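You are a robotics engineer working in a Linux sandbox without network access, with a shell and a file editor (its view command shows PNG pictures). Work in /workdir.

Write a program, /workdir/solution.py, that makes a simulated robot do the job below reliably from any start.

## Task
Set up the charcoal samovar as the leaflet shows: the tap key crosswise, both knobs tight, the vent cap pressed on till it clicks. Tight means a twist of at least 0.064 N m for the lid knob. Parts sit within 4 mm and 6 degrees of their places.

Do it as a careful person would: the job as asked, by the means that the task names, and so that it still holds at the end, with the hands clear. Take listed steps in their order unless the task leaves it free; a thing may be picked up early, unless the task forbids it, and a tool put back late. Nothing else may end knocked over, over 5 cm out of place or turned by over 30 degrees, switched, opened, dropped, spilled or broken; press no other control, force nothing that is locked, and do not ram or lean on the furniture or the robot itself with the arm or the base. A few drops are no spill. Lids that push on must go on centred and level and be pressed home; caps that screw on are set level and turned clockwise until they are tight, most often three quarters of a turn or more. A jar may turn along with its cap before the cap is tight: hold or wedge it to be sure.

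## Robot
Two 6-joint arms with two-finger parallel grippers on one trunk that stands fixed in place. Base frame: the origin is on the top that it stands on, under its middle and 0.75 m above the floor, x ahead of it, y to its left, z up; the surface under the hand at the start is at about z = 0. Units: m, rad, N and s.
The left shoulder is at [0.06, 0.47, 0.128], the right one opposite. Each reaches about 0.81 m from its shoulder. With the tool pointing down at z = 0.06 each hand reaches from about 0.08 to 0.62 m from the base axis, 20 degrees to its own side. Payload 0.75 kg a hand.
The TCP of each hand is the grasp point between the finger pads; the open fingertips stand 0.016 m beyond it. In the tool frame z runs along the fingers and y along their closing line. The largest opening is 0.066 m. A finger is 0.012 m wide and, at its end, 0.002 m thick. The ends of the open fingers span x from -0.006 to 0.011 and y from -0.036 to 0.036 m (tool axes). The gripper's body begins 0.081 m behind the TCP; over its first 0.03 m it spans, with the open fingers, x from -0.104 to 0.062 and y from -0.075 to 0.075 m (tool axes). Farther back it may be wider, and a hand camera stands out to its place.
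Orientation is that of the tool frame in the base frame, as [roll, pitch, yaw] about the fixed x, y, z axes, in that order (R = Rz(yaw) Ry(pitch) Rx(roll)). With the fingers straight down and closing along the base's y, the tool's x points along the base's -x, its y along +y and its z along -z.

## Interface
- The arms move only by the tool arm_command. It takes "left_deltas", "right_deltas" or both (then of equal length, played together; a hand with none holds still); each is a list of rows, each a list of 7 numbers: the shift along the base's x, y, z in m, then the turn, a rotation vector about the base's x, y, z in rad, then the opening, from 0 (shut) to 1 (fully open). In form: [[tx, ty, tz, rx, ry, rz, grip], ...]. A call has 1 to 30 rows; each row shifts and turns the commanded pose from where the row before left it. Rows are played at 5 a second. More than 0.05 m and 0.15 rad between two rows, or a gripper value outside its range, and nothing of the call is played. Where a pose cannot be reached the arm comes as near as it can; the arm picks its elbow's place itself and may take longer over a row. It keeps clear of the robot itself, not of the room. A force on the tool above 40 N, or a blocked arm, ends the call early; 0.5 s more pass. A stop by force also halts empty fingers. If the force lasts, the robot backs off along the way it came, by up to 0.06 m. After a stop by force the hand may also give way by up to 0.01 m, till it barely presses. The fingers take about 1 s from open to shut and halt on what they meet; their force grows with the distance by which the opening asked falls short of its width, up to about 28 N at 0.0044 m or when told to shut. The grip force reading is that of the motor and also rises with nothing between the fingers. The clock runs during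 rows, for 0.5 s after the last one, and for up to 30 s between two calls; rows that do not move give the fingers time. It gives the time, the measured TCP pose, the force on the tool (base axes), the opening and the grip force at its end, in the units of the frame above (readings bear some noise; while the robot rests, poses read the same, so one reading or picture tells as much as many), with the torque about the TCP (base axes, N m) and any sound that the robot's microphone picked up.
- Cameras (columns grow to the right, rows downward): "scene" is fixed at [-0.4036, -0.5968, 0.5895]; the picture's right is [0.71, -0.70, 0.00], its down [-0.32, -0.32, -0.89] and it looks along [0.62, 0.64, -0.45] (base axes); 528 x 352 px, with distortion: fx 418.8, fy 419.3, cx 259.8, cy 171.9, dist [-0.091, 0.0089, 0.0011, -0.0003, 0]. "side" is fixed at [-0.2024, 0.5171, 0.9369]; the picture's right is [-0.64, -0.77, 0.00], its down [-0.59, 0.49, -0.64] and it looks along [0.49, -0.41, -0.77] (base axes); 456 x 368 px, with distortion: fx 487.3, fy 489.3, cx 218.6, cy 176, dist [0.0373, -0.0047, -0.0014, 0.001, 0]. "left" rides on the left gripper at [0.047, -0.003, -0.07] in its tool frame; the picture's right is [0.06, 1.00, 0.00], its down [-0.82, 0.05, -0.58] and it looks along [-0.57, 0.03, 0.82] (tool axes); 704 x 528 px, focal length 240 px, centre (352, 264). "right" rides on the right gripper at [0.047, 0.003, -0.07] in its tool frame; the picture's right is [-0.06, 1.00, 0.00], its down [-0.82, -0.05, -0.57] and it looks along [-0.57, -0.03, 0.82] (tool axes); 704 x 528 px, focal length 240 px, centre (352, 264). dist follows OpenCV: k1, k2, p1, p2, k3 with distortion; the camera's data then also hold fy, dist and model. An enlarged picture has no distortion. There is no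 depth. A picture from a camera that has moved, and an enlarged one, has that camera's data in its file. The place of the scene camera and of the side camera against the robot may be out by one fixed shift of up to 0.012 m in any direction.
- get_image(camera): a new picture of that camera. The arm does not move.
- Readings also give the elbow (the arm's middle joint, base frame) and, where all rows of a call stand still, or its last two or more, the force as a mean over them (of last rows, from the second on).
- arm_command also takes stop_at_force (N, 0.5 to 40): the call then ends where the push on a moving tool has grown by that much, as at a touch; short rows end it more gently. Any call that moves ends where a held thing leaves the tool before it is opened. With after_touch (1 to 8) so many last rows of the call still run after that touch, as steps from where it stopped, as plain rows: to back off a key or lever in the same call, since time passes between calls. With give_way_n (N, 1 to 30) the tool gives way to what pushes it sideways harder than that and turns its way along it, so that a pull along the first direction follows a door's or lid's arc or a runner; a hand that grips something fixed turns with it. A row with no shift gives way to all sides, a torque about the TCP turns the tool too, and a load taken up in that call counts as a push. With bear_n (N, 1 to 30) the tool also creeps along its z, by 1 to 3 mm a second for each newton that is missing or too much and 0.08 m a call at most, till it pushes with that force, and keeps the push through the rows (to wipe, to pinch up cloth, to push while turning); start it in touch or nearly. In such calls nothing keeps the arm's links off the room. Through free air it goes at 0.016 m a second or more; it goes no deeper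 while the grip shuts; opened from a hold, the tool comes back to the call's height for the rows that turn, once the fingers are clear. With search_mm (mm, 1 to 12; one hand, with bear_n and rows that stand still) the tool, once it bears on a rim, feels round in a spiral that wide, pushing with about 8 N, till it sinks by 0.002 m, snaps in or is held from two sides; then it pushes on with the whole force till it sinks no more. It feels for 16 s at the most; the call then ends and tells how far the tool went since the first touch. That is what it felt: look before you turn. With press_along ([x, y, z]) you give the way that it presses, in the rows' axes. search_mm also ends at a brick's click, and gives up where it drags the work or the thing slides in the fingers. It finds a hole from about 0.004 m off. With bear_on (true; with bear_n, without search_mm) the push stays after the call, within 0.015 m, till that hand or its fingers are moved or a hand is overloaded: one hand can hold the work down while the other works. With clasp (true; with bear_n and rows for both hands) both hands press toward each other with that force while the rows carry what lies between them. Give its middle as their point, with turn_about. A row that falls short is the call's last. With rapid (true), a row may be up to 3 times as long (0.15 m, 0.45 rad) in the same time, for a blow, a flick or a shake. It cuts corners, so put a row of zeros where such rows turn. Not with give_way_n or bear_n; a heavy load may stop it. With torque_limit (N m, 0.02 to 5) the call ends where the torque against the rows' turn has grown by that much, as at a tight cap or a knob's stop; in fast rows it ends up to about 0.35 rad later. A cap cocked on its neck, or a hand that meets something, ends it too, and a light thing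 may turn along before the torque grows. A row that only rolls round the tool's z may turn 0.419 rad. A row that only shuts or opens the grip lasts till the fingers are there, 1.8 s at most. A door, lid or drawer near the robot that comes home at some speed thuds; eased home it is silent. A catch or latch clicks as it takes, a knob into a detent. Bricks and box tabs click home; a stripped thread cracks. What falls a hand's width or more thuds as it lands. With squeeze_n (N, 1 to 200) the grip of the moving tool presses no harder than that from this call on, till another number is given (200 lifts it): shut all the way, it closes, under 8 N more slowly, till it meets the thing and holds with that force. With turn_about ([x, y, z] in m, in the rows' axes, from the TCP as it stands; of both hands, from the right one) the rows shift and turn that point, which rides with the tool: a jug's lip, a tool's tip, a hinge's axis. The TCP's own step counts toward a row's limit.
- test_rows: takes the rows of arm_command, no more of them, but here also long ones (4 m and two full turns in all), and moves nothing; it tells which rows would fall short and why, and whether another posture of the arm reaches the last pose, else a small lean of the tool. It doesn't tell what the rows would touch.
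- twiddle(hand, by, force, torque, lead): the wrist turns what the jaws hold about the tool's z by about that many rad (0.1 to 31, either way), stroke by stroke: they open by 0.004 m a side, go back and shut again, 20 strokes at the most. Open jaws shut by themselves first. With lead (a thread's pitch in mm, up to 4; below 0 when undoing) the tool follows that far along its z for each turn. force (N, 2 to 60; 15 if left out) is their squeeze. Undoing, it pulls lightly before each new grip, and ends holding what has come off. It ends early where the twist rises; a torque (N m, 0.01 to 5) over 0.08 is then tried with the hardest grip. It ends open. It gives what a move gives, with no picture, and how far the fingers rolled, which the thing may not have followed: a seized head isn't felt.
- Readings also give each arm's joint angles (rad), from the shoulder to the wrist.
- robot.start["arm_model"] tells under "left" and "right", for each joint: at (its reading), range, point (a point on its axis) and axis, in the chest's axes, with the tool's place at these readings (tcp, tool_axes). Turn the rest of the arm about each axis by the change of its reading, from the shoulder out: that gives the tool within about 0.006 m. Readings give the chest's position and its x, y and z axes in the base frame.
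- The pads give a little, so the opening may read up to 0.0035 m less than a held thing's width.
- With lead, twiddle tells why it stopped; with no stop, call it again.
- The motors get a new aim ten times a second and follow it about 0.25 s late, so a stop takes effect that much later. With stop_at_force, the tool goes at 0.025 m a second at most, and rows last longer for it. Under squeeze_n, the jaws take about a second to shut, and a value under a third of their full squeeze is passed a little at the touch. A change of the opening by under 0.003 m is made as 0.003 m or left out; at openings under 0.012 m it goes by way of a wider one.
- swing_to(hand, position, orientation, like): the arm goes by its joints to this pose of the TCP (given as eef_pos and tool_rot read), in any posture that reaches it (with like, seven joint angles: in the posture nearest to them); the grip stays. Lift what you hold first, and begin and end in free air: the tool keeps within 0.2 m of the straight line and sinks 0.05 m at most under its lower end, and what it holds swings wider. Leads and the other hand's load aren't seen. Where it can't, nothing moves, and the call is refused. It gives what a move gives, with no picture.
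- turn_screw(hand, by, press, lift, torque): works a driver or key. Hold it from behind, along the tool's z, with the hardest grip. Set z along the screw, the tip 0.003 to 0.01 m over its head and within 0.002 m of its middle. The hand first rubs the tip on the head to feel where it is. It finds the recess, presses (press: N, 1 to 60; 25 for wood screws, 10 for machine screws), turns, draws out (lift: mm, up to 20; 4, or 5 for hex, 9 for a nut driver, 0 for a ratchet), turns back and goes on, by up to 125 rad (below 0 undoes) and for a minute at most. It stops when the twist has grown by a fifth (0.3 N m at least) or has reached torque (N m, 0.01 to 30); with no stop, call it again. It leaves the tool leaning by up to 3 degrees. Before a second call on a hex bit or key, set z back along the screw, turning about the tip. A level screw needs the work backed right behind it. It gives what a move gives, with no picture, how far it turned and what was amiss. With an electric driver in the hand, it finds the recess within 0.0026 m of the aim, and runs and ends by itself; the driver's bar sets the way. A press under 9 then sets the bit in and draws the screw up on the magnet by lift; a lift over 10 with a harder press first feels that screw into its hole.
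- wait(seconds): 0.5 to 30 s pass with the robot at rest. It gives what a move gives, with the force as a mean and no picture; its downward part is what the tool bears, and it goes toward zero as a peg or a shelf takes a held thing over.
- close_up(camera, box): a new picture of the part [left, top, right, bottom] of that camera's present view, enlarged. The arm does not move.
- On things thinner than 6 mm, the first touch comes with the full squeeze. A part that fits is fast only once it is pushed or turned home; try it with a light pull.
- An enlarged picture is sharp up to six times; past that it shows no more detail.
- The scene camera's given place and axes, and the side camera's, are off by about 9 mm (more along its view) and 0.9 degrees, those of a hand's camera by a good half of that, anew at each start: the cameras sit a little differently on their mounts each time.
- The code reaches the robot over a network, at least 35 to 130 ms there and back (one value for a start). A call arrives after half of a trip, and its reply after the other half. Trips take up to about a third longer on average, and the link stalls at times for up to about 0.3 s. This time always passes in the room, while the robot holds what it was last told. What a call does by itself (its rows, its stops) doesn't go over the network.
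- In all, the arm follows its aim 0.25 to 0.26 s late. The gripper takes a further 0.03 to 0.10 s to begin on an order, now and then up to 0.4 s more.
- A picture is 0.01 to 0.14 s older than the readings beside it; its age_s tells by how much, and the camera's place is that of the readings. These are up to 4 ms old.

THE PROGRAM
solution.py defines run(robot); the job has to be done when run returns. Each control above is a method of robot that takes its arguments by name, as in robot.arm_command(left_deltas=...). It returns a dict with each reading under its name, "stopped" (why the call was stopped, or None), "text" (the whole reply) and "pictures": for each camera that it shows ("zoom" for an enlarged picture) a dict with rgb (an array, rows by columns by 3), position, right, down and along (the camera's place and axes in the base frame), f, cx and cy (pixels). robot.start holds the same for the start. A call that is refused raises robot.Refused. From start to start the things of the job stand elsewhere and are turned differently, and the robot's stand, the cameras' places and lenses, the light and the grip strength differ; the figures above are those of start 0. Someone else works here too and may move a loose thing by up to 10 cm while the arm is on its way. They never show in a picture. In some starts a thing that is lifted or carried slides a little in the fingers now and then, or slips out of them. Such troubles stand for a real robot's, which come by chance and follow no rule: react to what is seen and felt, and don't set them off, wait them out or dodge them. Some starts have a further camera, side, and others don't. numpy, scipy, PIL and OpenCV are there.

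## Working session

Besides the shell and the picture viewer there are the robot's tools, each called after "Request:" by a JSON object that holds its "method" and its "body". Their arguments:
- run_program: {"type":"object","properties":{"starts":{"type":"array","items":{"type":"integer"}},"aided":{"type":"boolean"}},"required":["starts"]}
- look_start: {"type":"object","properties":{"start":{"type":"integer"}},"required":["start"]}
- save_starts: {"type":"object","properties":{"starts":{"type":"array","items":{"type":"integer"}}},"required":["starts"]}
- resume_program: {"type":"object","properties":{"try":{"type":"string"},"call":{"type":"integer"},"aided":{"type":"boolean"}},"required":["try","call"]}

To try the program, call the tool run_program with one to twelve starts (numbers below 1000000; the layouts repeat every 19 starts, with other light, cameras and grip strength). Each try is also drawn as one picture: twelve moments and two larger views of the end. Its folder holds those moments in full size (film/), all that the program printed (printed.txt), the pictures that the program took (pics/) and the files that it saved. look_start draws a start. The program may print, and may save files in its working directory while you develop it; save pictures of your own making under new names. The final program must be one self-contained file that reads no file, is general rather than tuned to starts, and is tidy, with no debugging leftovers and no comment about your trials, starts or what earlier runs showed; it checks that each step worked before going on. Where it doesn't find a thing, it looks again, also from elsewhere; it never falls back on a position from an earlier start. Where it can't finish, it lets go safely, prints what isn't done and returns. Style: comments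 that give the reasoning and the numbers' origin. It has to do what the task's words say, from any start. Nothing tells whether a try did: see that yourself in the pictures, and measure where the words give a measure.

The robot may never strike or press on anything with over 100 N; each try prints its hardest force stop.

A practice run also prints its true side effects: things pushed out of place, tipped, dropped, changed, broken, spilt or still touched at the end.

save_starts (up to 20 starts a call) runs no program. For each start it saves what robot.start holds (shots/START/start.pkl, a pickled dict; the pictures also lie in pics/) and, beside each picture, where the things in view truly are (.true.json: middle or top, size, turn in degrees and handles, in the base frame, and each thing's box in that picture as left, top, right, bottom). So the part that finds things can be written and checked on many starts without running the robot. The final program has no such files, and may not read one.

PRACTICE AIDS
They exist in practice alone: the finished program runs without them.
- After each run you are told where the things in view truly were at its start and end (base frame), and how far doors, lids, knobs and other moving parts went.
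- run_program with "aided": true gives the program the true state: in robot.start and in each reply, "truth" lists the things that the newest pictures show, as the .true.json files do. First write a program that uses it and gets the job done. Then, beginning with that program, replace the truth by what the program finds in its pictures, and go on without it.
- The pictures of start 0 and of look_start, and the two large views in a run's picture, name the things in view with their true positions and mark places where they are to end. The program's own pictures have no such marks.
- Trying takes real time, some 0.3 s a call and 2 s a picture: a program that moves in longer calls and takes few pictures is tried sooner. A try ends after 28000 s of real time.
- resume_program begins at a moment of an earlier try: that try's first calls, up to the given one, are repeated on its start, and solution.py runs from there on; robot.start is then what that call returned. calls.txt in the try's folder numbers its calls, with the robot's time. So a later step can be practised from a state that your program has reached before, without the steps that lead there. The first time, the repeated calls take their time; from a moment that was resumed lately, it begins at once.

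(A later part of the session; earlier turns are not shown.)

```bash
cd /workdir; ls; wc -l src/*.py; cat build.py; cat dev/devlib.py
```

```text
build.py
dev
mont.py
pics
runs
shots
solution.py
src
start0
v
   223 src/a_arm.py
   160 src/b_motion.py
   193 src/c_shapes.py
    73 src/d_parts.py
   386 src/e_vision.py
   121 src/f_world.py
   240 src/g_eyes.py
   218 src/h_plans.py
   267 src/i_hands.py
   185 src/j_job.py
  2066 total
"""Concatenate src/*.py into one file without the development lines."""
import glob,re,sys,ast
out=[]
for f in sorted(glob.glob('/workdir/src/*.py')):
    for line in open(f).read().split('\n')[:-1]:
        if re.match(r'\s*(log|trace|keep|save)\(',line) or line.endswith('# DEV'): continue
        out.append(line.rstrip())
s='\n'.join(out)+'\n'
for a,b in (("Body(Counting(robot))","Body(robot)"),("def work(self, first=0):","def work(self):"),("in list(enumerate(self.steps))[first:]:","in enumerate(self.steps):")):
    assert s.count(a)==1,a
    s=s.replace(a,b)
ast.parse(s)
open(sys.argv[1] if len(sys.argv)>1 else '/workdir/solution.py','w').write(s)
print(len(s.split('\n')),'lines')
import glob
for _f in sorted(glob.glob('/workdir/src/*.py')): exec(compile(open(_f).read(),_f,'exec'))
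np.set_printoptions(precision=2,suppress=True,linewidth=200)
import pickle,os,sys,time
def save_views(views,path):
    pickle.dump([dict(arm=v.arm.name,rgb=v.rgb,focal=v.focal,centre=v.centre,q=v.q,post=[(a.name,q,g) for a,q,g in v.postures],errors={a.name:a.errors for a,_,_ in v.postures}) for v in views],open(path,'wb'))
def load_views(path,s=0):
    st=pickle.load(open(f'/workdir/shots/{s%19}/start.pkl','rb')); A={n:Arm(n,st) for n in('left','right')}; out=[]
    for d in pickle.load(open(path,'rb')):
        for n in A: A[n].errors=d['errors'][n]
        v=View.__new__(View); v.arm=A[d['arm']]; v.rgb,v.focal,v.centre,v.q=d['rgb'],d['focal'],d['centre'],d['q']; v.postures=[(A[n],q,g) for n,q,g in d['post']]
        v.smooth=cv2.GaussianBlur(v.rgb,(0,0),.8); v.place(); out.append(v)
    return list(A.values()),out
def truth(s):
    import json
    T={}
    for f in glob.glob(f'/workdir/shots/{s%19}/pics/*.true.json'):
        d=json.load(open(f))
        for t in (d if isinstance(d,list) else d['things']): T[(t['name'],tuple(t['centre']))]=t
    return list(T.values())
def recast(arms,views):
    for arm in arms:
        grey=np.log(np.median([v.smooth[400:460,150:200] for v in views if v.arm is arm],(0,1,2))+8); arm.cast=grey-grey.mean()
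NAMES={'samovar':'charcoal samovar','tap key':'tap key','ring lid':'ring lid','knob':'lid knob','vent cap':'steam vent cap','crown':'samovar crown','teapot':'small teapot','teapot lid':'small teapot lid'}
def versus(t,T,off=0):
    n=NAMES[t.name.replace('left ','').replace('right ','').replace('second ','').replace('first ','')]; sk=t.skin(.003); c=apply(t.pose,(sk.min(0)+sk.max(0))/2)-off
    b=min([x for x in T if x['name']==n],key=lambda x:np.linalg.norm(x['centre']-c)); return (c-b['centre'])*1e3,round(tilt_of(t.pose)/DEG),b['tilt'],round(wrap(yaw_of(t.pose)-(b['yaw']+90)*DEG)/DEG)
PARTS=dict(lid=LID,crown=CROWN,pot=POT,potlid=POT_LID,key=KEY,knob1=KNOB,knob2=KNOB,cap=CAP,samovar=SAMOVAR,board=BOARD)
PROTO={t.name:t for t in (SAMOVAR,BOARD,STAND,KEY,LID,KNOB,CAP,CROWN,POT,POT_LID)}
def proto(n): return PROTO['knob' if 'knob' in n else n]
def log(*a): print(*[np.round(x,1) if isinstance(x,np.ndarray) else round(float(x),2) if isinstance(x,(float,np.floating)) else x for x in a],flush=True)
TRACE=[0]
def trace(*a):
    if TRACE[0]: log(*a)
_K=[0]
def keep(views,things):
    _K[0]+=1; save_views(views,f'k{_K[0]}.pkl'); pickle.dump(([(t.name,t.pose) for t in things],[v.pose for v in views]),open(f'k{_K[0]}t.pkl','wb'))
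class Counting:
    def __init__(s,robot,start=None,n=0): s._r=robot; s.start=start or robot.start; s.n=n; s.Refused=robot.Refused
    def __getattr__(s,k):
        f=getattr(s._r,k)
        def g(**a):
            r=f(**a); s.n+=1
            if k not in('close_up','get_image','test_rows'):
                if 'out of reach' in r['text']: print('   #',s.n,[l for l in r['text'].split('\n') if 'out of reach' in l])
                t=' | '.join(l for l in r.get('text','').split('chest axes')[-1].split('\n')[1:] if 'so far' not in l)
                if t and 'twist' not in t and 'torque' not in t: print('   #',s.n,k,t[:160].replace('\n',' | '),flush=True)
            return r
        return g
def joined(l): return [('knob' if s.radius>.016 else 'vent cap',s.at[:3,3]) for s in l.solids[4:]] if l else []
def save(b,w,tag,**extra):
    pickle.dump(dict(n=b.robot.n,start={k:v for k,v in b.robot.start.items() if k!='pictures'},floor=w.floor,things={n:t.pose for n,t in w.things.items() if n!='leaflet'},solids={n:w.things[n].solids for n in ('ring lid','samovar') if n in w.things},
      leaflet=np.vstack(w.things['leaflet'].solids[0].ends) if 'leaflet' in w.things else None,extra=extra,
      arms=[{**{k:getattr(a,k) for k in('errors','cast','q','gap','aim','slack','opening','sure')},'held':a.held and (a.held.name,a.held.pose)} for a in b.arms]),open(tag+'.state','wb')); print('saved',tag,'at call',b.robot.n,'t',b.reply['time_s'],flush=True)
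def restore(robot,path):
    d=pickle.load(open(path,'rb')); b=Body(Counting(robot,d['start'],d['n']) if robot else type('R',(),dict(start=d['start']))); w=World(b.arms); w.floor=d['floor']
    for a,x in zip(b.arms,d['arms']):
        for k,v in x.items(): setattr(a,k,v)
        if a.held: a.held=proto(a.held[0]).at(a.held[1],a.held[0])
    w.things={n:proto(n).at(p,n) for n,p in d['things'].items()}
    for n,o in d.get('joined',[]): l=w.things['ring lid']; w.things['ring lid']=l.joined(PROTO[n].at(l.pose@shift(o)))
    for n,so in d.get('solids',{}).items(): t=w.things[n]; w.things[n]=Thing(n,so,t.colour,t.tilts/DEG,t.grips,t.symmetry).at(t.pose)
    if d['leaflet'] is not None: w.things['leaflet']=Thing('leaflet',[Hull(d['leaflet']/MM)])
    return b,w,d['extra']
def pic_views(run,nums,arms,gap=.066):
    """views rebuilt from a run's pictures (other arm taken as parked)"""
    import json
    from PIL import Image
    out=[]
    for n in nums:
        f=glob.glob(f'{run}/pics/{n:03d}_*.png')[0]; d=json.load(open(f[:-3]+'json')); d=d.get('camera',d) if isinstance(d.get('camera'),dict) else d
        p=dict(d,rgb=np.array(Image.open(f).convert('RGB'))); C=np.eye(4); C[:3]=np.transpose([p[k] for k in("right","down","along","position")])
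        name=[x for x in('left','right') if x in os.path.basename(f) or x==d.get('of') or x==d.get('camera') or x in str(d.get('name',''))]
        best=None
        for a in arms:
            if name and a.name not in name: continue
            z=copy.copy(a); z.errors=np.zeros(17); z.low=z.low-.19; z.high=z.high+.06; q=z.solve(C@inv(Arm.CAMERA[a.name]))
            if np.isfinite(q).all() and (best is None or np.linalg.norm(a.shoulder-C[:3,3])<np.linalg.norm(best[0].shoulder-C[:3,3])): best=(a,q)
        a,q=best; o=arms[a is arms[0]]; a.q=q; a.gap=gap; o.q=Eyes.REST*o.mirror; out.append(View(a,o,p))
    return out
def pic_numbers(run,kind): return sorted(int(os.path.basename(f)[:3]) for k in kind for f in glob.glob(f'{run}/pics/*_{k}.png') if not os.path.basename(f).startswith('000'))

def captruth(b):
    if 'truth' not in b.reply: return ''
    T=b.robot.get_image(camera='scene')['truth']
    return [(t['name'][-3:],[round(x*1e3) for x in t['centre']],t['tilt']) for t in T if t['name'] in('steam vent cap','charcoal samovar')]
```

```bash
cd /workdir; cat src/a_arm.py src/b_motion.py
```

```text
import contextlib
import copy
import itertools

import cv2
import numpy as np
from scipy.optimize import least_squares
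from scipy.spatial import ConvexHull
from scipy.spatial.transform import Rotation

MM = 1e-3
DEG = np.pi / 180
UP = np.array([0.0, 0.0, 1.0])
DOWN = np.diag([-1.0, 1.0, -1.0, 1.0])  # fingers straight down, closing along y
FULL_GAP = 0.066


class Trouble(Exception):
    """A step went wrong in a way that a fresh look and another try may mend."""


# ---------------------------------------------------------------- poses (4 x 4 matrices)

def shift(*p):
    T = np.eye(4)
    T[:3, 3] = p if len(p) == 3 else p[0]
    return T


def turn(vector):
    T = np.eye(4)
    T[:3, :3] = Rotation.from_rotvec(vector).as_matrix()
    return T


def about(axis, angle):
    """The turn about the x, y or z axis (0, 1, 2); many angles give many poses."""
    angle = np.asarray(angle, float)
    T = np.zeros(angle.shape + (4, 4))
    i, j = (axis + 1) % 3, (axis + 2) % 3
    T[..., axis, axis] = T[..., 3, 3] = 1
    T[..., i, i] = T[..., j, j] = np.cos(angle)
    T[..., j, i], T[..., i, j] = np.sin(angle), -np.sin(angle)
    return T


def inv(T):
    return np.linalg.inv(T)


def apply(T, points):
    return np.asarray(points, float) @ T[:3, :3].T + T[:3, 3]


def unit(v):
    return v / np.maximum(np.linalg.norm(v, axis=-1, keepdims=True), 1e-12)


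def wrap(angle):
    return (angle + np.pi) % (2 * np.pi) - np.pi


def between(A, B):
    """The shift and the rotation vector that take pose A to pose B, in base axes."""
    rotation = Rotation.from_matrix(B[..., :3, :3] @ np.swapaxes(A[..., :3, :3], -1, -2))
    return np.concatenate([B[..., :3, 3] - A[..., :3, 3], rotation.as_rotvec()], -1)


def moved(T, step):
    """The converse of between."""
    return shift(T[:3, 3] + step[:3]) @ turn(step[3:]) @ shift(-T[:3, 3]) @ T


def aligning(a, b):
    """The shortest turn that takes direction a to direction b."""
    axis = np.cross(a, b)
    if np.linalg.norm(axis) < 1e-9:
        axis = np.cross(a, [0.6, 0.8, 0.01])
    return turn(unit(axis) * np.arccos(np.clip(unit(a) @ unit(b), -1, 1)))


def levelled(T, pivot):
    """The pose set upright, about a point given in its own frame."""
    return shift(apply(T, pivot)) @ about(2, yaw_of(T)) @ shift(-pivot)


def tilt_of(T):
    return np.arccos(np.clip(T[2, 2], -1, 1))


def yaw_of(T):
    return np.arctan2(T[1, 0] - T[0, 1], T[0, 0] + T[1, 1])


# ---------------------------------------------------------------- one arm

class Arm:
    """Kinematics of one arm, as its motors read (nominal) and as it truly stands (tool)."""

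    STIFFNESS = np.array([43, 265, 227, 10, 37, 13])  # N m/rad
    # The hand cameras' stated places in the tool frame, with more digits than the data sheet's.
    CAMERA = {"left": shift(0.0473, -0.0028, -0.0700) @ turn([-0.4908, -0.4618, 1.4599]),
              "right": shift(0.0473, 0.0030, -0.0704) @ turn([-0.4695, -0.4983, 1.5747])}

    def __init__(self, name, start):
        self.name = name
        model = start["arm_model"][name]
        joints = [0, 1, 3, 4, 5, 6]  # the third of the seven listed joints is rigid
        point, at = np.array(model["point"]), np.array(model["at"])
        # One arm is the other's mirror image: its waist and both rolls count the other way.
        mirror = np.sign(model["axis"][0][2])
        self.signs = np.array([mirror, 1, 1, mirror, 1, mirror])
        self.mirror = np.where([1, 0, 0, 1, 0, 1], np.sign(point[1][1]), 1)
        self.shoulder = point[1] + start["chest position"]
        upper = point[3] - point[1]
        self.upper = np.linalg.norm(upper)
        self.crank = np.arctan2(upper @ np.cross(model["axis"][1], UP), upper[2]) - at[1]
        self.fore = np.linalg.norm(point[5] - point[3])
        self.hand = np.linalg.norm(model["tcp"] - point[5])
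        # Stay off the stops, and off the straight elbow and wrist, where a pose no longer
        # tells the joints where to go.
        self.low, self.high = (np.array(model["range"])[joints] + [0.09, -0.09]).T
        self.low[2], self.low[4] = self.crank + 0.2, 0.2
        self.errors = np.zeros(17)
        self.cast = np.zeros(3)    # of its camera's colours
        self.read(start)
        self.aim = self.q.copy()   # the joint angles that the motors are told
        self.sure = False          # whether that is known exactly
        self.slack = np.zeros(6)   # where each aim lies in its friction band, -1 to 1
        self.opening = 1.0
        self.held = None

    def chain(self, q):
        """Frames of the elbow, the wrist and the tool for one or many sets of joint angles."""
        q = np.moveaxis(np.asarray(q), -1, 0)
        elbow = (shift(self.shoulder) @ about(2, q[0]) @ about(1, q[1] + self.crank)
                 @ shift(0, 0, self.upper))
        wrist = elbow @ about(1, q[2] - self.crank) @ shift(0, 0, self.fore) @ about(2, q[3])
        return elbow, wrist, wrist @ about(1, q[4]) @ about(2, q[5]) @ shift(0, 0, self.hand)

    def nominal(self, q):
        return self.chain(q)[2]

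    def base(self, errors):
        return (shift(self.shoulder + errors[12:15]) @ turn([*errors[15:17], 0])
                @ shift(-self.shoulder))

    def tool(self, q=None, errors=None):
        """The true tool pose. errors: 6 joint zeros, 6 of the camera's mount, 5 of the base."""
        errors = self.errors if errors is None else errors
        return self.base(errors) @ self.nominal((self.q if q is None else q) + errors[:6])

    def mount(self, errors=None):
        errors = self.errors if errors is None else errors
        return moved(self.CAMERA[self.name], errors[6:12])

    def solve(self, T, spare=0):
        """Joint angles for one or many true tool poses; NaN where a joint is more than spare out of its range."""
        T = inv(self.base(self.errors)) @ T
        x, y, z = np.moveaxis(T[..., :3, 3] - self.hand * T[..., :3, 2] - self.shoulder, -1, 0)
        waist, out = np.arctan2(y, x), np.hypot(x, y)
        cosine = (out ** 2 + z ** 2 - self.upper ** 2 - self.fore ** 2) / (2 * self.upper * self.fore)
        bend = np.arccos(np.clip(cosine, -1, 1))
        lean = np.arctan2(out, z) - np.arctan2(self.fore * np.sin(bend),
                                               self.upper + self.fore * np.cos(bend))
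        M = about(1, -lean - bend) @ about(2, -waist) @ T
        q = np.stack([waist, lean - self.crank, bend + self.crank,
                      np.arctan2(M[..., 1, 2], M[..., 0, 2]), np.arccos(np.clip(M[..., 2, 2], -1, 1)),
                      np.arctan2(M[..., 2, 1], -M[..., 2, 0])], -1) - self.errors[:6]
        return np.where(((q >= self.low - spare) & (q <= self.high + spare)).all(-1, keepdims=True), q, np.nan)

    def fold(self, q):
        """How near the gripper's housing, which stands out to one side, swings to the forearm's axis."""
        back = np.transpose([*itertools.product((-0.055, -0.08, -0.11), (-0.027, 0, 0.027), [self.hand - 0.138])])
        x, y, z = np.moveaxis((about(1, q[..., 4]) @ about(2, q[..., 5]))[..., :3, :3] @ back, -2, 0)
        return np.sqrt(x ** 2 + y ** 2 + np.maximum(z + 0.06, 0) ** 2).min(-1)

    def strain(self, q):
        """A cost for postures that leave a joint too little travel for corrections."""
        return (4 * np.maximum(0, 0.25 - np.minimum(q - self.low, self.high - q)).sum(-1)
                + 100 * np.maximum(0, 0.055 - self.fold(q)))

    def overhang(self, q):
        """How far out from the shoulder the hand's weight hangs."""
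        return np.linalg.norm((apply(self.nominal(q), [0, 0, -0.12]) - self.shoulder)[:2])

    def band(self, q):
        """Half the width of the band in which each joint's friction holds it against its motor (rad).

        Bands and sag were measured by moving the joints to and fro. The shoulder's grow with its load.
        """
        return np.array([2.5, 5.5 + 28 * self.overhang(q), 7, 4, 4.5, 4]) * 1e-3

    def lead(self, q, slack):
        """The aims at which the joints stand at q with this slack."""
        return q + self.band(q) * slack - np.array([0, 60 * self.overhang(q) - 5, 8.5, 0, 0, 0]) * 1e-3

    def gauge(self):
        """Mend the shoulder's slack by how far it lags: its band is wide enough to show that to a third.

        As the elbow straightens, the robot's aims for it scatter, and the shoulder's by half as
        much the other way. That drops out of the sum.
        """
        lag = self.aim - self.lead(self.q, self.slack)
        wrong = (lag[1] + lag[2] / 2) / self.band(self.q)[1]
        self.slack[1] = np.clip(self.slack[1] + wrong - np.clip(wrong, -0.3, 0.3), -1, 1)

    def jacobian(self, q, tail=np.eye(4)):
        return between(self.nominal(q) @ tail, self.nominal(q + 1e-5 * np.eye(6)) @ tail).T / 1e-5

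    def refined(self, q, pose, tail=np.eye(4)):
        """Joint readings come in steps of 1.5 mrad; a reported pose is finer and mends them."""
        weight = np.array([1 / 0.15e-3] * 3 + [1 / 0.4e-3] * 3)
        J = self.jacobian(q, tail) * weight[:, None]
        miss = between(self.nominal(q) @ tail, pose) * weight
        return q + np.linalg.solve(J.T @ J + np.eye(6) / 1e-3 ** 2, J.T @ miss)

    def read(self, reply):
        pose = shift(reply[self.name + "_eef_pos"])
        pose[:3, :3] = Rotation.from_euler("xyz", reply[self.name + "_tool_rot"]).as_matrix()
        self.q = self.refined(np.delete(reply[self.name + "_joint angles"], 2) * self.signs, pose)
        self.gap = reply[self.name + "_finger_gap"]
        self.force = np.linalg.norm(reply[self.name + "_contact_force"])  # up to 15 N of it is friction


# ---------------------------------------------------------------- moving the arms

class Body:
    """Sends motions to the robot and keeps track of what its motors were told."""

    def __init__(self, robot):
        self.robot = robot
        self.arms = [Arm(name, robot.start) for name in ("left", "right")]
        self.reply = robot.start
        self.clicked = False

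    def other(self, arm):
        return self.arms[arm is self.arms[0]]

    def call(self, control, **arguments):
        self.reply = getattr(self.robot, control)(**arguments)
        for arm in self.arms:
            arm.read(self.reply)
        self.clicked |= any(sound in self.reply["text"].partition("heard:")[2] for sound in ("snap", "click"))
        return self.reply

    def sync(self, arm):
        """Rows only add to a commanded pose that is never reported. Set it outright (in free air)."""
        T = arm.nominal(arm.aim)
        with contextlib.suppress(self.robot.Refused):
            self.call("swing_to", hand=arm.name, position=T[:3, 3].tolist(),
                      orientation=Rotation.from_matrix(T[:3, :3]).as_euler("xyz").tolist(),
                      like=np.insert(arm.aim * arm.signs, 2, 0).tolist())
            arm.sure = True

    def play(self, arm, aims, rest=0, test=False, **options):
        """Play one row for each set of joint aims, then rest for so many rows. Tells what stopped it, if anything."""
        aims = np.vstack([arm.aim, *aims, *[aims[-1]] * rest])
        poses = arm.nominal(aims)
        rows = np.c_[between(poses[:-1], poses[1:]), np.full(len(aims) - 1, arm.opening)]
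        for first in range(0, len(rows), 30):
            deltas = {arm.name + "_deltas": rows[first:first + 30].tolist()}
            if test and "fall short" in (verdict := self.robot.test_rows(**deltas)["text"]):
                return verdict
            reply = self.call("arm_command", **deltas, **options)
            arm.aim = aims[min(first + 30, len(rows))]
            # Sag and friction leave a joint up to 0.1 rad off its aim.
            astray = "out of reach" in reply["text"] or abs(arm.q - arm.aim).max() > 0.2
            if reply["stopped"] or astray:
                arm.aim, arm.slack, arm.sure = arm.q.copy(), np.zeros(6), False
                return reply["stopped"] or "it fell short"
        return None

    def insist(self, arm, aims, rest=2, **options):
        stopped = self.play(arm, aims, rest, **options)
        if stopped:
            raise Trouble(f"the {arm.name} arm was stopped: {stopped}")

    def follow(self, arm, path):
        """Go straight, in joint space, from corner to corner of the path, at 0.15 m/s or 0.65 rad/s."""
        if not arm.sure:
            self.sync(arm)
        aims = []
        for a, b in zip([arm.q, *path], path):
            poses = arm.nominal(np.linspace(a, b, 31))
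            steps = np.linalg.norm(between(poses[:-1], poses[1:]).reshape(-1, 2, 3), axis=2)
            clock = np.r_[0, np.cumsum((steps / [0.03, 0.13]).max(1).clip(abs(b - a).max() / 30 / 0.15 + 1e-9))]
            shares = np.interp(np.linspace(0, clock[-1], int(clock[-1]) + 2), clock, np.linspace(0, 1, 31))
            # The first row takes up the friction. With the last, repeated, it lets the arm catch up at a corner.
            aims += [arm.lead(a + share * (b - a), np.sign(b - a)) for share in [*shares, 1]]
        self.insist(arm, aims, rest=1, test=True)
        arm.slack = np.sign(b - a)

    def step(self, arm, step, rows):
        """Move the joints by this much. One that turns back first has its friction band to cross."""
        arm.gauge()
        before, band = arm.q, arm.band(arm.q)
        cross = 0.85 * np.where(step != 0, np.sign(step) - arm.slack, 0) * band
        self.insist(arm, arm.aim + cross + np.linspace(0, 1, rows + 1)[1:, None] * step)
        went = arm.q - before
        arm.slack = np.where(abs(went) > 1.5e-3, np.sign(went), (arm.slack + (cross + step - went) / band).clip(-1, 1))

    def nudge(self, arm, goal, tip, slop, lax=np.zeros(3)):
        """A small step that brings the tip (a pose in the tool frame) nearer to where the goal puts it.

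        Every joint that moves adds its own scatter, so only those move that are worth it, and
        none if all is as good as the slop (sideways, in height, in angle) asks. Tells if any did.
        Scatter along the direction lax counts little.
        """
        arm.gauge()
        weight = 1 / np.repeat(slop, (2, 1, 3))
        miss = between(arm.tool() @ tip, goal @ tip) * weight
        J, band = arm.jacobian(arm.q + arm.errors[:6], tip) * weight[:, None], arm.band(arm.q)
        harm = np.vstack([J[:3] - 0.8 * np.outer(lax, lax) @ J[:3], J[3:]])

        def cost(step):
            # A joint's aim comes in steps of 1.5 mrad, and its band is known to about a seventh.
            scatter = (step != 0) * (1.2e-3 + 0.15 * abs(np.sign(step) - arm.slack) * band + 0.04 * abs(step))
            return ((miss - J @ step) ** 2).sum() + ((harm * scatter) ** 2).sum()

        damping = np.diag(0.1 ** -2 + 0.07 ** 2 * (harm ** 2).sum(0))
        steps = [np.linalg.solve((J * some).T @ (J * some) + damping, (J * some).T @ miss)
                 for some in itertools.product((0, 1), repeat=6)]
        step = min(steps, key=cost)
        if cost(step) > cost(steps[0]) - 1:
            return False
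        self.step(arm, step, 1 + int(abs(step).max() / 0.015))
        return True

    def settle(self, arm, goal, tip=np.eye(4), within=0.4 * MM):
        """Come to rest at the goal: first in angle, since turning upsets the place, then in place.

        Where the arm is too unsteady for that, it asks less and less, so as to end on a good step.
        """
        for slop in np.array([(3 * MM, 3 * MM, 0.4 * DEG), (within, 2 * within, 0.4 * DEG)]):
            for tries in range(16):
                if not self.nudge(arm, goal, tip, slop * 1.2 ** max(0, tries - 3)):
                    break

    def glide(self, arm, goal, tip=np.eye(4), stride=0.012, last=2 * MM):
        """Go straight to the tool pose goal in ever shorter steps. Tells if it got there."""
        first = arm.tool() @ tip
        way = between(first, goal @ tip)
        scale = np.array([1, 1, 1, 0.1, 0.1, 0.1])  # a turn counts as its arc at 0.1 m
        length = np.linalg.norm(way * scale)
        done, stalls = 0.0, 0
        while done < length - 0.7 * last:
            if not stalls:
                easy = arm.aim
            ahead = min(length, done + (2 * MM if stalls else np.clip(0.5 * (length - done), last, stride)))
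            pose = moved(first, way * ahead / length) @ inv(tip)
            q = arm.solve(pose, spare=0.05)
            if not np.isfinite(q).all():
                return False
            if ahead - done > 4 * MM:
                self.step(arm, np.where(abs(q - arm.q) > 2e-3, q - arm.q, 0), 1 + int((ahead - done) / (6 * MM)))
            else:
                self.nudge(arm, pose, tip, (0.4 * MM, 0.4 * MM, 0.3 * DEG), way[:3] / length)
            now = (between(first, arm.tool() @ tip) * scale) @ (way * scale) / length
            trace('   glide', ahead * 1e3, now * 1e3, between(pose @ tip, arm.tool() @ tip) * 1e3, arm.slack)
            stalls = stalls + 1 if now - done < 0.25 * (ahead - done) else 0
            done = now
            if stalls == 4 or (stalls and arm.force > 25):
                self.insist(arm, [easy])  # don't go on leaning on what is in the way
                return False
        return True

    def roll(self, arm, angle, pace, **options):
        """Turn only the last joint, to this angle, by pace (rad) a row. Tells what stopped it, if anything."""
        aims = np.tile(arm.aim, (int(abs(angle - arm.aim[5]) / pace) + 2, 1))
        aims[:, 5] = np.linspace(arm.aim[5], angle, len(aims))
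        arm.slack[5] = np.sign(angle - arm.aim[5])
        return self.play(arm, aims[1:], rest=1, **options)

    def bear(self, arm, force):
        """Push down by this much more (N): the joints are springs, so each aim moves by its share of the load."""
        self.insist(arm, [arm.aim - force * arm.jacobian(arm.q)[2] / arm.STIFFNESS])

    def grip(self, arm, gap):
        """Open to this gap, or shut (0); the gap that came of it."""
        arm.opening = float(min(gap / FULL_GAP, 1))
        self.call("arm_command", **{arm.name + "_deltas": [[0.0] * 6 + [arm.opening]] * 3}, squeeze_n=28)
        return arm.gap
```

```bash
cd /workdir; cat src/c_shapes.py src/d_parts.py src/f_world.py
```

```text
# ---------------------------------------------------------------- shapes (their sizes in mm)

def spread(a, b, spacing):
    """Points along the straight pieces from a[i] to b[i], and the piece of each."""
    counts = np.ceil(np.linalg.norm(b - a, axis=1) / spacing).astype(int)
    piece = np.repeat(np.arange(len(a)), counts)
    share = (np.arange(len(piece)) - (np.cumsum(counts) - counts)[piece] + 0.5) / counts[piece]
    return a[piece] + share[:, None] * (b - a)[piece], piece


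def around(r, angle, z):
    return np.stack(np.broadcast_arrays(r * np.cos(angle), r * np.sin(angle), z), -1)


def within(points, centre, radius):
    return (points - centre) ** 2 @ np.ones(3) < radius ** 2


class Turned:
    """A solid of revolution: radius, height, radius, height ... from below, outward and up."""

    def __init__(self, outline, at=np.eye(4), rims=True):
        self.at, self.back = at, inv(at)
        self.outline = outline = np.reshape(outline, (-1, 2)) * MM
        self.normals = unit((np.roll(outline, -1, 0) - outline)[:, ::-1] * [1, -1])
        self.rims = rims
        middle = [0, (outline[:, 1].min() + outline[:, 1].max()) / 2]
        self.centre = apply(at, [0, *middle])
        self.radius = np.linalg.norm(outline - middle, axis=1).max()
        # The signed distance over the half section, as a table.
        self.cell = max(0.12 * MM, self.radius / 500)
        self.corner = np.array([0, outline[:, 1].min() - 0.02])
        self.last = ((outline.max(0) + 0.02 - self.corner) / self.cell).astype(int)
        filled = cv2.fillPoly(np.zeros(self.last[::-1] + 1, np.uint8),
                              [np.rint((outline - self.corner) / self.cell).astype(np.int32)], 1)
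        self.table = self.cell * (cv2.distanceTransform(1 - filled, cv2.DIST_L2, 0)
                                  - cv2.distanceTransform(filled, cv2.DIST_L2, 0))

    def placed(self, T):
        twin = copy.copy(self)
        twin.at, twin.back, twin.centre = T @ self.at, inv(T @ self.at), apply(T, self.centre)
        return twin

    def distance(self, points):
        p = apply(self.back, points)
        r, z = np.hypot(p[..., 0], p[..., 1]) / self.cell, (p[..., 2] - self.corner[1]) / self.cell
        column, row = np.minimum(r, self.last[0]), np.clip(z, 0, self.last[1])
        return (self.table[(row + 0.5).astype(int), (column + 0.5).astype(int)]
                + np.hypot(r - column, z - row) * self.cell)

    def circles(self, outline, spacing):
        angle, ring = spread(np.zeros((len(outline), 1)), 2 * np.pi * outline[:, :1], spacing)
        return angle[:, 0] / outline[ring, 0], ring

    def skin(self, spacing):
        outline = np.vstack([self.outline, spread(self.outline, np.roll(self.outline, -1, 0), spacing)[0]])
        angle, ring = self.circles(outline, spacing)
        return apply(self.at, around(outline[ring, 0], angle, outline[ring, 1]))

    def pieces(self):
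        """Sets of points whose convex hulls together cover the solid."""
        rings = apply(self.at, around(self.outline[:, :1], np.arange(16) * np.pi / 8, self.outline[:, 1:]))
        return np.hstack([rings, np.roll(rings, -1, 0)])[self.normals[:, 0] > 0]

    def edges(self, eye, spacing):
        """Points and directions of the creases, and of the outline as seen from the eye."""
        eye, outline, normals = apply(self.back, eye), self.outline, self.normals
        away, bearing = np.hypot(*eye[:2]) + 1e-9, np.arctan2(eye[1], eye[0])
        angle, ring = self.circles(outline, spacing)
        sight = np.c_[away * np.cos(angle - bearing), np.full(len(ring), eye[2])] - outline[ring]
        facing = [(sight * n).sum(1) > 0 for n in (normals[ring], normals[ring - 1])]
        crease = (normals[ring] * normals[ring - 1]).sum(1) < np.cos(35 * DEG)
        keep = ((facing[0] != facing[1]) | (crease & facing[0])) & self.rims
        points = [around(outline[ring, 0], angle, outline[ring, 1])[keep]]
        ways = [around(1, angle + np.pi / 2, 0)[keep]]
        # A cone's outline is the two lines along which the line of sight grazes it.
        place, side = spread(outline, np.roll(outline, -1, 0), spacing)
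        n = normals[side]
        cosine = ((place * n).sum(1) - n[:, 1] * eye[2]) / (n[:, 0] * away + 1e-12)
        keep = (abs(cosine) < 1) & (place[:, 0] > 0)
        for sign in (-1, 1):
            angle = bearing + sign * np.arccos(cosine[keep])
            points.append(around(place[keep, 0], angle, place[keep, 1]))
            ways.append(around(-n[keep, 1], angle, n[keep, 0]))
        return apply(self.at, np.vstack(points)), np.vstack(ways) @ self.at[:3, :3].T


class Hull:
    """The convex solid round some corners."""

    def __init__(self, corners):
        corners = np.array(corners, float) * MM
        hull = ConvexHull(corners)
        self.planes = np.unique(hull.equations.round(6), axis=0)
        self.centre = (corners.min(0) + corners.max(0)) / 2
        self.radius = np.linalg.norm(corners - self.centre, axis=1).max()
        ends = [np.delete(hull.simplices[face], k)
                for face, k in itertools.product(range(len(hull.simplices)), range(3))
                if face < hull.neighbors[face, k]
                and hull.equations[face, :3] @ hull.equations[hull.neighbors[face, k], :3] < 0.98]
        self.ends = corners[np.transpose(ends)]

    def distance(self, points):
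        return (self.planes[:, :3] @ points.reshape(-1, 3).T + self.planes[:, 3:]).max(0).reshape(points.shape[:-1])

    def skin(self, spacing):
        return np.vstack([spread(*self.ends, spacing)[0], np.unique(np.vstack(self.ends), axis=0)])

    def pieces(self):
        return [self.skin(0.02)]

    def edges(self, eye, spacing):
        points, piece = spread(*self.ends, spacing)
        return points, unit(self.ends[1] - self.ends[0])[piece]


def block(x, y, z):
    return Hull(list(itertools.product(x, y, z)))


def pipe(radius, *course):
    """Round bars from each point of the course to the next."""
    course = np.array(course, float)
    return [Turned([0, 0, radius, 0, radius, length, 0, length], shift(a * MM) @ aligning(UP, b - a), False)
            for a, b, length in zip(course, course[1:], np.linalg.norm(np.diff(course, axis=0), axis=1))]


class Thing:
    """Some solids with a pose. Its z is its axis, from its underside up."""

    def __init__(self, name, solids, colour=None, tilts=(0,), grips=(), symmetry=15):
        self.name, self.solids, self.pose = name, solids, np.eye(4)
        self.colour = colour
        self.tilts = np.array(tilts) * DEG  # at which it can lie on a table
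        self.grips = grips                  # each: height and width (mm), cost, and the bearings if not all will do
        self.symmetry = symmetry            # it looks the same after a turn of so many degrees
        self.round, self.skins = len(solids) == 1, {}
        self.rough = False                  # only its place is known, not how it lies
        self.centre = max(solids, key=lambda solid: solid.radius).centre
        self.radius = max(np.linalg.norm(s.centre - self.centre) + s.radius for s in solids)

    def at(self, pose, name=None, rough=False):
        twin = copy.copy(self)
        twin.pose, twin.name, twin.rough = pose, name or self.name, rough
        return twin

    def joined(self, part):
        """The thing with a part made fast on it as it stands."""
        solids = self.solids + [solid.placed(inv(self.pose) @ part.pose) for solid in part.solids]
        return Thing(self.name, solids, self.colour, self.tilts / DEG, self.grips, self.symmetry).at(self.pose)

    @property
    def middle(self):
        return apply(self.pose, self.centre)

    def skin(self, spacing):
        if spacing not in self.skins:
            self.skins[spacing] = np.vstack([solid.skin(spacing) for solid in self.solids])
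        return self.skins[spacing]

    def distance(self, points, limit=0.06):
        """Signed distances of some points from the thing, as far as they are below the limit."""
        if self.rough:
            return np.minimum(np.linalg.norm(points - self.middle, axis=1) - self.radius, limit)
        result = np.full(len(points), float(limit))
        near = np.flatnonzero(within(points, self.middle, self.radius + limit))
        local = apply(inv(self.pose), points[near])
        for solid in self.solids if len(near) else []:
            close = within(local, solid.centre, solid.radius + limit)
            result[near[close]] = np.minimum(result[near[close]], solid.distance(local[close]))
        return result

    def hides(self, points, eye, margin=-0.3 * MM):
        """Which of the points does the thing, grown by the margin, hide from the eye?"""
        back = inv(self.pose)
        points, eye = apply(back, points), apply(back, eye)
        length = np.linalg.norm(eye - points, axis=1)
        way = (eye - points) / length[:, None]
        hidden = np.zeros(len(points), bool)
        for solid in self.solids:
            nearest = ((solid.centre - points) * way).sum(1)
            chord = (solid.radius + max(margin, 0)) ** 2 - ((solid.centre - points) ** 2).sum(1) + nearest ** 2
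            chord = np.sqrt(np.maximum(chord, 0))
            rays = np.flatnonzero(~hidden & (chord > 0) & (nearest + chord > 0) & (nearest - chord < length))
            if len(rays):
                first = np.maximum(nearest - chord, 0.6 * MM)[rays, None]
                last = np.minimum(nearest + chord, length - 0.02)[rays, None]
                steps = np.linspace(0, 1, int(min(solid.radius / MM + 8, 48))) ** 1.5
                along = (first + (last - first) * steps)[..., None] * way[rays, None]
                hidden[rays] = (solid.distance(points[rays, None] + along) < margin).any(1)
        return hidden


# ---------------------------------------------------------------- the parts and the robot
# All sizes were measured in close-ups from the calibrated hand cameras. In the finished samovar
# every part stands upright with its frame parallel to the samovar's, whose tap points along -x.

STUD = 0.054    # the studs stand this far to either side of the chimney,
VENT = 0.0513   # the vent this far toward the tap,
SOCKET = 0.120  # and the tap's socket this far out

BRASS, RED, BLACK = range(3)

BOARD_HALF = np.array([0.15, 0.31])
BOARD = Thing("board", [block(*np.outer(BOARD_HALF / MM, (-1, 1)), (-8, 0))])
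STAND = Thing("key stand", [Turned([7.5, 0, 19, 0, 19, 24.5, 18, 25.5, 7.5, 25.5], shift(-0.095, 0.125, 0))])
SAMOVAR = Thing("samovar", [
    Turned([0, 12, 46.5, 12, 31.4, 28, 31.4, 52, 34, 58, 49, 67, 63, 78, 70.5, 86, 75, 92, 75, 93.5,
            76.3, 95, 75, 96.5, 75, 162.5, 76.3, 164, 75, 165.5, 75, 169.5, 70.8, 177, 71.5, 178, 71.5, 187,
            66.3, 187, 66.3, 179.5, 71, 168, 71, 100, 50, 70, 21.7, 70, 21.7, 233, 20.5, 234, 18, 234,
            18, 100, 0, 100]),
    Turned([0, 85, 9, 85, 11.8, 89, 11.8, 117, 8.6, 117, 7.3, 115.5, 7.3, 92, 0, 92], shift(-SOCKET, 0, 0)),
    block((-51, 51), (-51, 51), (9, 14)),
    *[bar for x in (-45, 45) for y in (-45, 45) for bar in pipe(9, (x, y, 0), (x, y, 9))],
    *pipe(7, (-73, 0, 103), (-109, 0, 103)), *pipe(5, (-130, 0, 103), (-147, 0, 99), (-153, 0, 79)),
    *[bar for side in (-1, 1) for bar in pipe(8, (-30, 104 * side, 152), (30, 104 * side, 152))],
    *[bar for side in (-1, 1) for x in (-25, 25) for bar in pipe(3, (x, 70 * side, 152), (x, 98 * side, 152))]],
    BRASS)
HANDLE = Thing("handle", pipe(8, (0, 0, 0), (0, 0, 60)), grips=[(30, 16, 0)])
KEY = Thing("tap key", [
    Turned([0, 0, 7, 0, 7, 23, 11, 23, 11, 27, 0, 27]),
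    Hull([(x, side * y, z) for x in (-2.75, 2.75) for side in (-1, 1)
          for y, z in ((5, 27), (18, 43), (14, 55), (0, 61))])], 
    BRASS, (0, 103), [(46, 5.5, 0, 90, 270), (24.5, 22, 4), (9, 14, 5)], 180)  # blade; if it lies flat, collar or stem
LID = Thing("ring lid", [
    Turned([23, 8, 62, 8, 62, 0, 65, 0, 65, 8, 73.9, 8, 73.9, 9.4, 72.3, 11, 69, 11, 68, 11.7, 67, 11, 37, 11,
            36, 11.7, 35, 11, 27.9, 11, 27.9, 27.8, 27, 28.7, 23, 28.7]),
    *[Turned([0, 11, 2.5, 11, 2.5, 20.4, 1.4, 21.6, 0, 21.6], shift(0, y, 0)) for y in (STUD, -STUD)],
    Turned([0, 11, 4, 11, 4, 18.9, 2.6, 20.3, 0, 20.3], shift(-VENT, 0, 0))], 
    BRASS, (0, 7), [(22, 55.8, 0)], 360)
KNOB = Thing("knob", [Turned([3.6, 0, 8, 0, 8, 12.9, 12.5, 16.6, 12.5, 27.4, 5.8, 32.1, 0, 32.1, 0, 14, 3.2, 14])],
             BLACK, (0, 79, 92, 105, 180), [(23, 25, 0), (5, 16, 4)])
CAP = Thing("vent cap", [Turned([5.3, 0, 8.45, 0, 8.45, 14.7, 3.1, 18, 3.5, 21, 2.7, 22, 0, 22, 0, 12, 4.4, 12,
                                 4.4, 0.7])], BRASS, (0, 78, 90, 102), [(10, 16.9, 0), (13.5, 16.9, 2)])
CROWN = Thing("crown", [Turned([22.8, 0, 27.3, 0, 27.3, 27, 31, 29, 31, 38.9, 28.7, 38.9, 27.8, 38, 27.8, 32, 22.8, 32])],
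              BRASS, (0, 14, 85, 180), [(34, 62, 0), (16, 54.6, 0)])
POT = Thing("teapot", [
    Turned([0, 0, 25.6, 0, 25.6, 6.4, 35, 11.5, 41.5, 19, 45, 33, 43, 45.5, 37.4, 56.5, 26.9, 64.5, 26.9, 75,
            23, 75, 23, 60, 0, 60]),
    *pipe(3.4, (0, -34.5, 53.5), (0, -60.6, 59), (0, -70.7, 43), (0, -59, 24.2), (0, -41, 23)),
    *pipe(5.5, (0, 40, 28.7), (0, 56.3, 35.2), (0, 62, 54.5), (0, 71.3, 65.7))],
    RED, (0, 12), [(71.5, 53.8, 0)], 360)
POT_LID = Thing("teapot lid", [
    Turned([0, 0, 21.8, 0, 21.8, 6.7, 28.2, 6.7, 28.2, 9.2, 18, 14.3, 6, 16.3, 9, 20.4, 9, 28.6, 5.5, 31, 0, 31])],
    RED, (0, 18, 132), [(25, 18, 0)])

# One finger from its pad's plane outward, and the rest of the hand, in the tool frame.
FINGER = Thing("finger", [Hull([(x, y, z) for z, xs, ys in (
    (16, (-3.5, 8.5), (0, 2)), (0, (-8, 12), (0, 9)), (-25, (-18, 21), (3, 22)), (-45, (-27, 30), (4, 26)),
    (-70, (-20, 22), (4, 24))) for x in xs for y in ys])])
FINGERS = (FINGER, Thing("finger", [Hull(np.vstack(FINGER.solids[0].ends) / MM * [1, -1, 1])]))
PALM = Thing("palm", [block((-35, 25), (-75, 75), (-95, -70)), block((-110, 0), (-27, 27), (-138, -88)),
                      block((30, 62), (-22, 22), (-100, -74)), block((-35, 35), (-35, 35), (-215, -95))])
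LINK = Thing("arm", pipe(32, (0, 0, -320), (0, 0, 20)))  # upper arm or forearm, back from its far joint
ARM_FOOT = Thing("arm foot", [Turned([0, -128, 105, -128, 105, -50, 60, -40, 60, 35, 0, 35])])
TRUNK = Thing("trunk", [Turned([0, 0, 50, 0, 50, 45, 47, 62, 33, 64, 33, 100, 0, 100]),
                        *pipe(20, (0, 0, 60), (-200, 0, 710))])


def arm_things(arm, q, gap):
    """The arm as things that block a way or a view, fingers first."""
    elbow, wrist, tool = arm.base(arm.errors) @ arm.chain(q + arm.errors[:6])
    return [FINGERS[0].at(tool @ shift(0, gap / 2, 0)), FINGERS[1].at(tool @ shift(0, -gap / 2, 0)),
            PALM.at(tool), LINK.at(wrist), LINK.at(elbow)]


# ---------------------------------------------------------------- keeping clear of things

class World:
    """Where things are, as last seen, and ways for an arm between them."""

    ROOM = 0.019  # kept free on the way: a moving arm strays from its line by up to half of this
    FAR = 0.025   # greater distances aren't worked out
    FINGER_POINTS = [finger.skin(4 * MM) for finger in FINGERS]
    PALM_POINTS = PALM.skin(14 * MM)

    def __init__(self, arms):
        self.arms = arms
        self.things = {}
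        self.floor = 0.0
        self.tried = []  # the tool poses at which parts have been reached for
        self.random = np.random.default_rng(0)

    def scene(self, *without):
        """All that stands about or is held, except the things with these names."""
        held = [arm.held.at(arm.tool() @ arm.held.pose) for arm in self.arms if arm.held]
        return [thing for thing in [*self.things.values(), *held] if thing.name not in without]

    def imagine(self, *things):
        """The world as it would be with these things there."""
        twin = copy.copy(self)
        twin.things = {**self.things, **{thing.name: thing for thing in things}}
        return twin

    def blinds(self, *without):
        """All that can block a view of the other things."""
        return self.scene("board", *without) + [TRUNK] + [ARM_FOOT.at(shift(a.shoulder)) for a in self.arms]

    def loose(self, *without):
        """The parts that still lie about, except those with these names."""
        return [thing for thing in self.scene(*without) if thing.grips and thing.middle[2] < self.floor + 0.1]

    def clearance(self, arm, qs, gap=None, held=None, without=(), alone=False, graze=0):
        """For each posture, how far the arm and what it holds stay from everything else.

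        What a light touch can't upset counts as graze farther off.
        """
        qs = np.atleast_2d(qs)
        result = np.full(len(qs), -1.0)
        valid = np.flatnonzero(np.isfinite(qs).all(1))
        for first in range(0, len(valid), 200):
            some = valid[first:first + 200]
            result[some] = self.room(arm, qs[some], arm.gap if gap is None else gap, held, without, alone, graze)
        return result

    def room(self, arm, qs, gap, held, without, alone, graze):
        elbow, wrist, tool = (arm.base(arm.errors) @ T for T in arm.chain(qs + arm.errors[:6]))
        fine = [self.FINGER_POINTS[0] + [0, gap / 2, 0], self.FINGER_POINTS[1] - [0, gap / 2, 0]]
        if held:
            fine.append(apply(held.pose, held.skin(max(4 * MM, held.radius / 8))))
        hand = np.vstack([*fine, self.PALM_POINTS]) @ tool[:, :3, :3].transpose(0, 2, 1) + tool[:, None, :3, 3]
        elbow, wrist = elbow[:, None, :3, 3], wrist[:, None, :3, 3]
        share = np.linspace(0, 1, 10)[:, None]
        links = np.hstack([elbow + share * (wrist - elbow), elbow + 0.45 * share * (arm.shoulder - elbow)])
        other = self.arms[arm is self.arms[0]]
        obstacles = [(thing, -graze * (thing.name in (BOARD.name, STAND.name, TRUNK.name)))
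                     for thing in [*self.scene(*without, arm.held and arm.held.name), TRUNK]]
        obstacles += [(ARM_FOOT.at(shift(a.shoulder)), 0.01) for a in self.arms]
        if not alone:
            obstacles += [(thing, 0.02) for thing in arm_things(other, other.q, other.gap)]
        least = np.full(len(qs), self.FAR)
        # Fingers are drawn exactly, the palm only by its edges and the links by their axes.
        count = sum(map(len, fine))
        for points, pad in ((hand[:, :count], 0), (hand[:, count:], 0.008), (links, 0.045)):
            flat = points.reshape(-1, 3)
            low, high = flat.T.copy().min(1), flat.T.copy().max(1)
            room = flat[:, 2] - self.floor + graze
            for thing, extra in obstacles:
                limit = self.FAR + pad + extra
                if np.linalg.norm(np.clip(thing.middle, low, high) - thing.middle) < thing.radius + limit:
                    room = np.minimum(room, thing.distance(flat, limit) - extra)
            least = np.minimum(least, room.reshape(len(qs), -1).min(1) - pad)
        # The hand keeps off its own forearm. If it has drifted nearer than that, it may still leave.
        return np.where(arm.fold(qs) > min(0.04, arm.fold(arm.q) - 2 * MM), least, -1.0)

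    def route(self, arm, goal):
        """Corners of a clear joint-space way to the goal: straight, over the top, or by a search."""
        ends = np.array([arm.q, goal])
        tight = self.clearance(arm, ends, held=arm.held) - 1.5 * MM
        upright = np.cos(30 * DEG)  # the teapot isn't tipped further than this

        def clear(a, b):
            qs = np.linspace(a, b, int(abs(b - a) @ [45, 45, 40, 15, 18, 9]) + 2)
            # Near a tight end the way need only grow roomier.
            need = (tight + 0.04 * np.linalg.norm(qs[:, None] - ends, axis=2)).min(1).clip(max=self.ROOM)
            if arm.held and arm.held.name == POT.name and (arm.tool(qs) @ arm.held.pose)[:, 2, 2].min() < upright:
                return False
            return all((self.clearance(arm, qs[k::3], held=arm.held) >= need[k::3]).all() for k in range(3))

        def shortened(path):
            for last in range(len(path) - 1, 1, -1):
                if clear(path[0], path[last]):
                    return [path[last]] + shortened(path[last:])
            return [path[1]] + shortened(path[1:]) if len(path) > 1 else []

        if clear(*ends):
            return [goal]
        for height in (0.12, 0.2, 0.3, 0.36, 0.42):
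            raised = [arm.solve(shift(0, 0, max(height - T[2, 3], 0)) @ T) for T in arm.tool(ends)]
            path = [ends[0], *[q for q in raised if np.isfinite(q).all()], goal]
            if all(clear(a, b) for a, b in zip(path, path[1:])):
                return shortened(path)
        trees = [[[ends[0]]], [[goal]]]  # each branch is a whole way from its root
        for attempt in range(600):
            grown, far = trees[attempt % 2], trees[1 - attempt % 2]
            q = self.random.normal(ends[0] + self.random.random() * (goal - ends[0]), 0.5).clip(arm.low, arm.high)
            branch = min(grown, key=lambda way: np.linalg.norm(way[-1] - q))
            q = branch[-1] + (q - branch[-1]) * min(1, self.random.uniform(0.1, 0.6) / np.linalg.norm(q - branch[-1]))
            if clear(branch[-1], q):
                grown.append(branch + [q])
                meets = min(far, key=lambda way: np.linalg.norm(way[-1] - q))
                if clear(q, meets[-1]):
                    path = grown[-1] + meets[::-1]
                    return shortened(path[::-1] if attempt % 2 else path)
        raise Trouble(f"the {arm.name} arm has no clear way")
```

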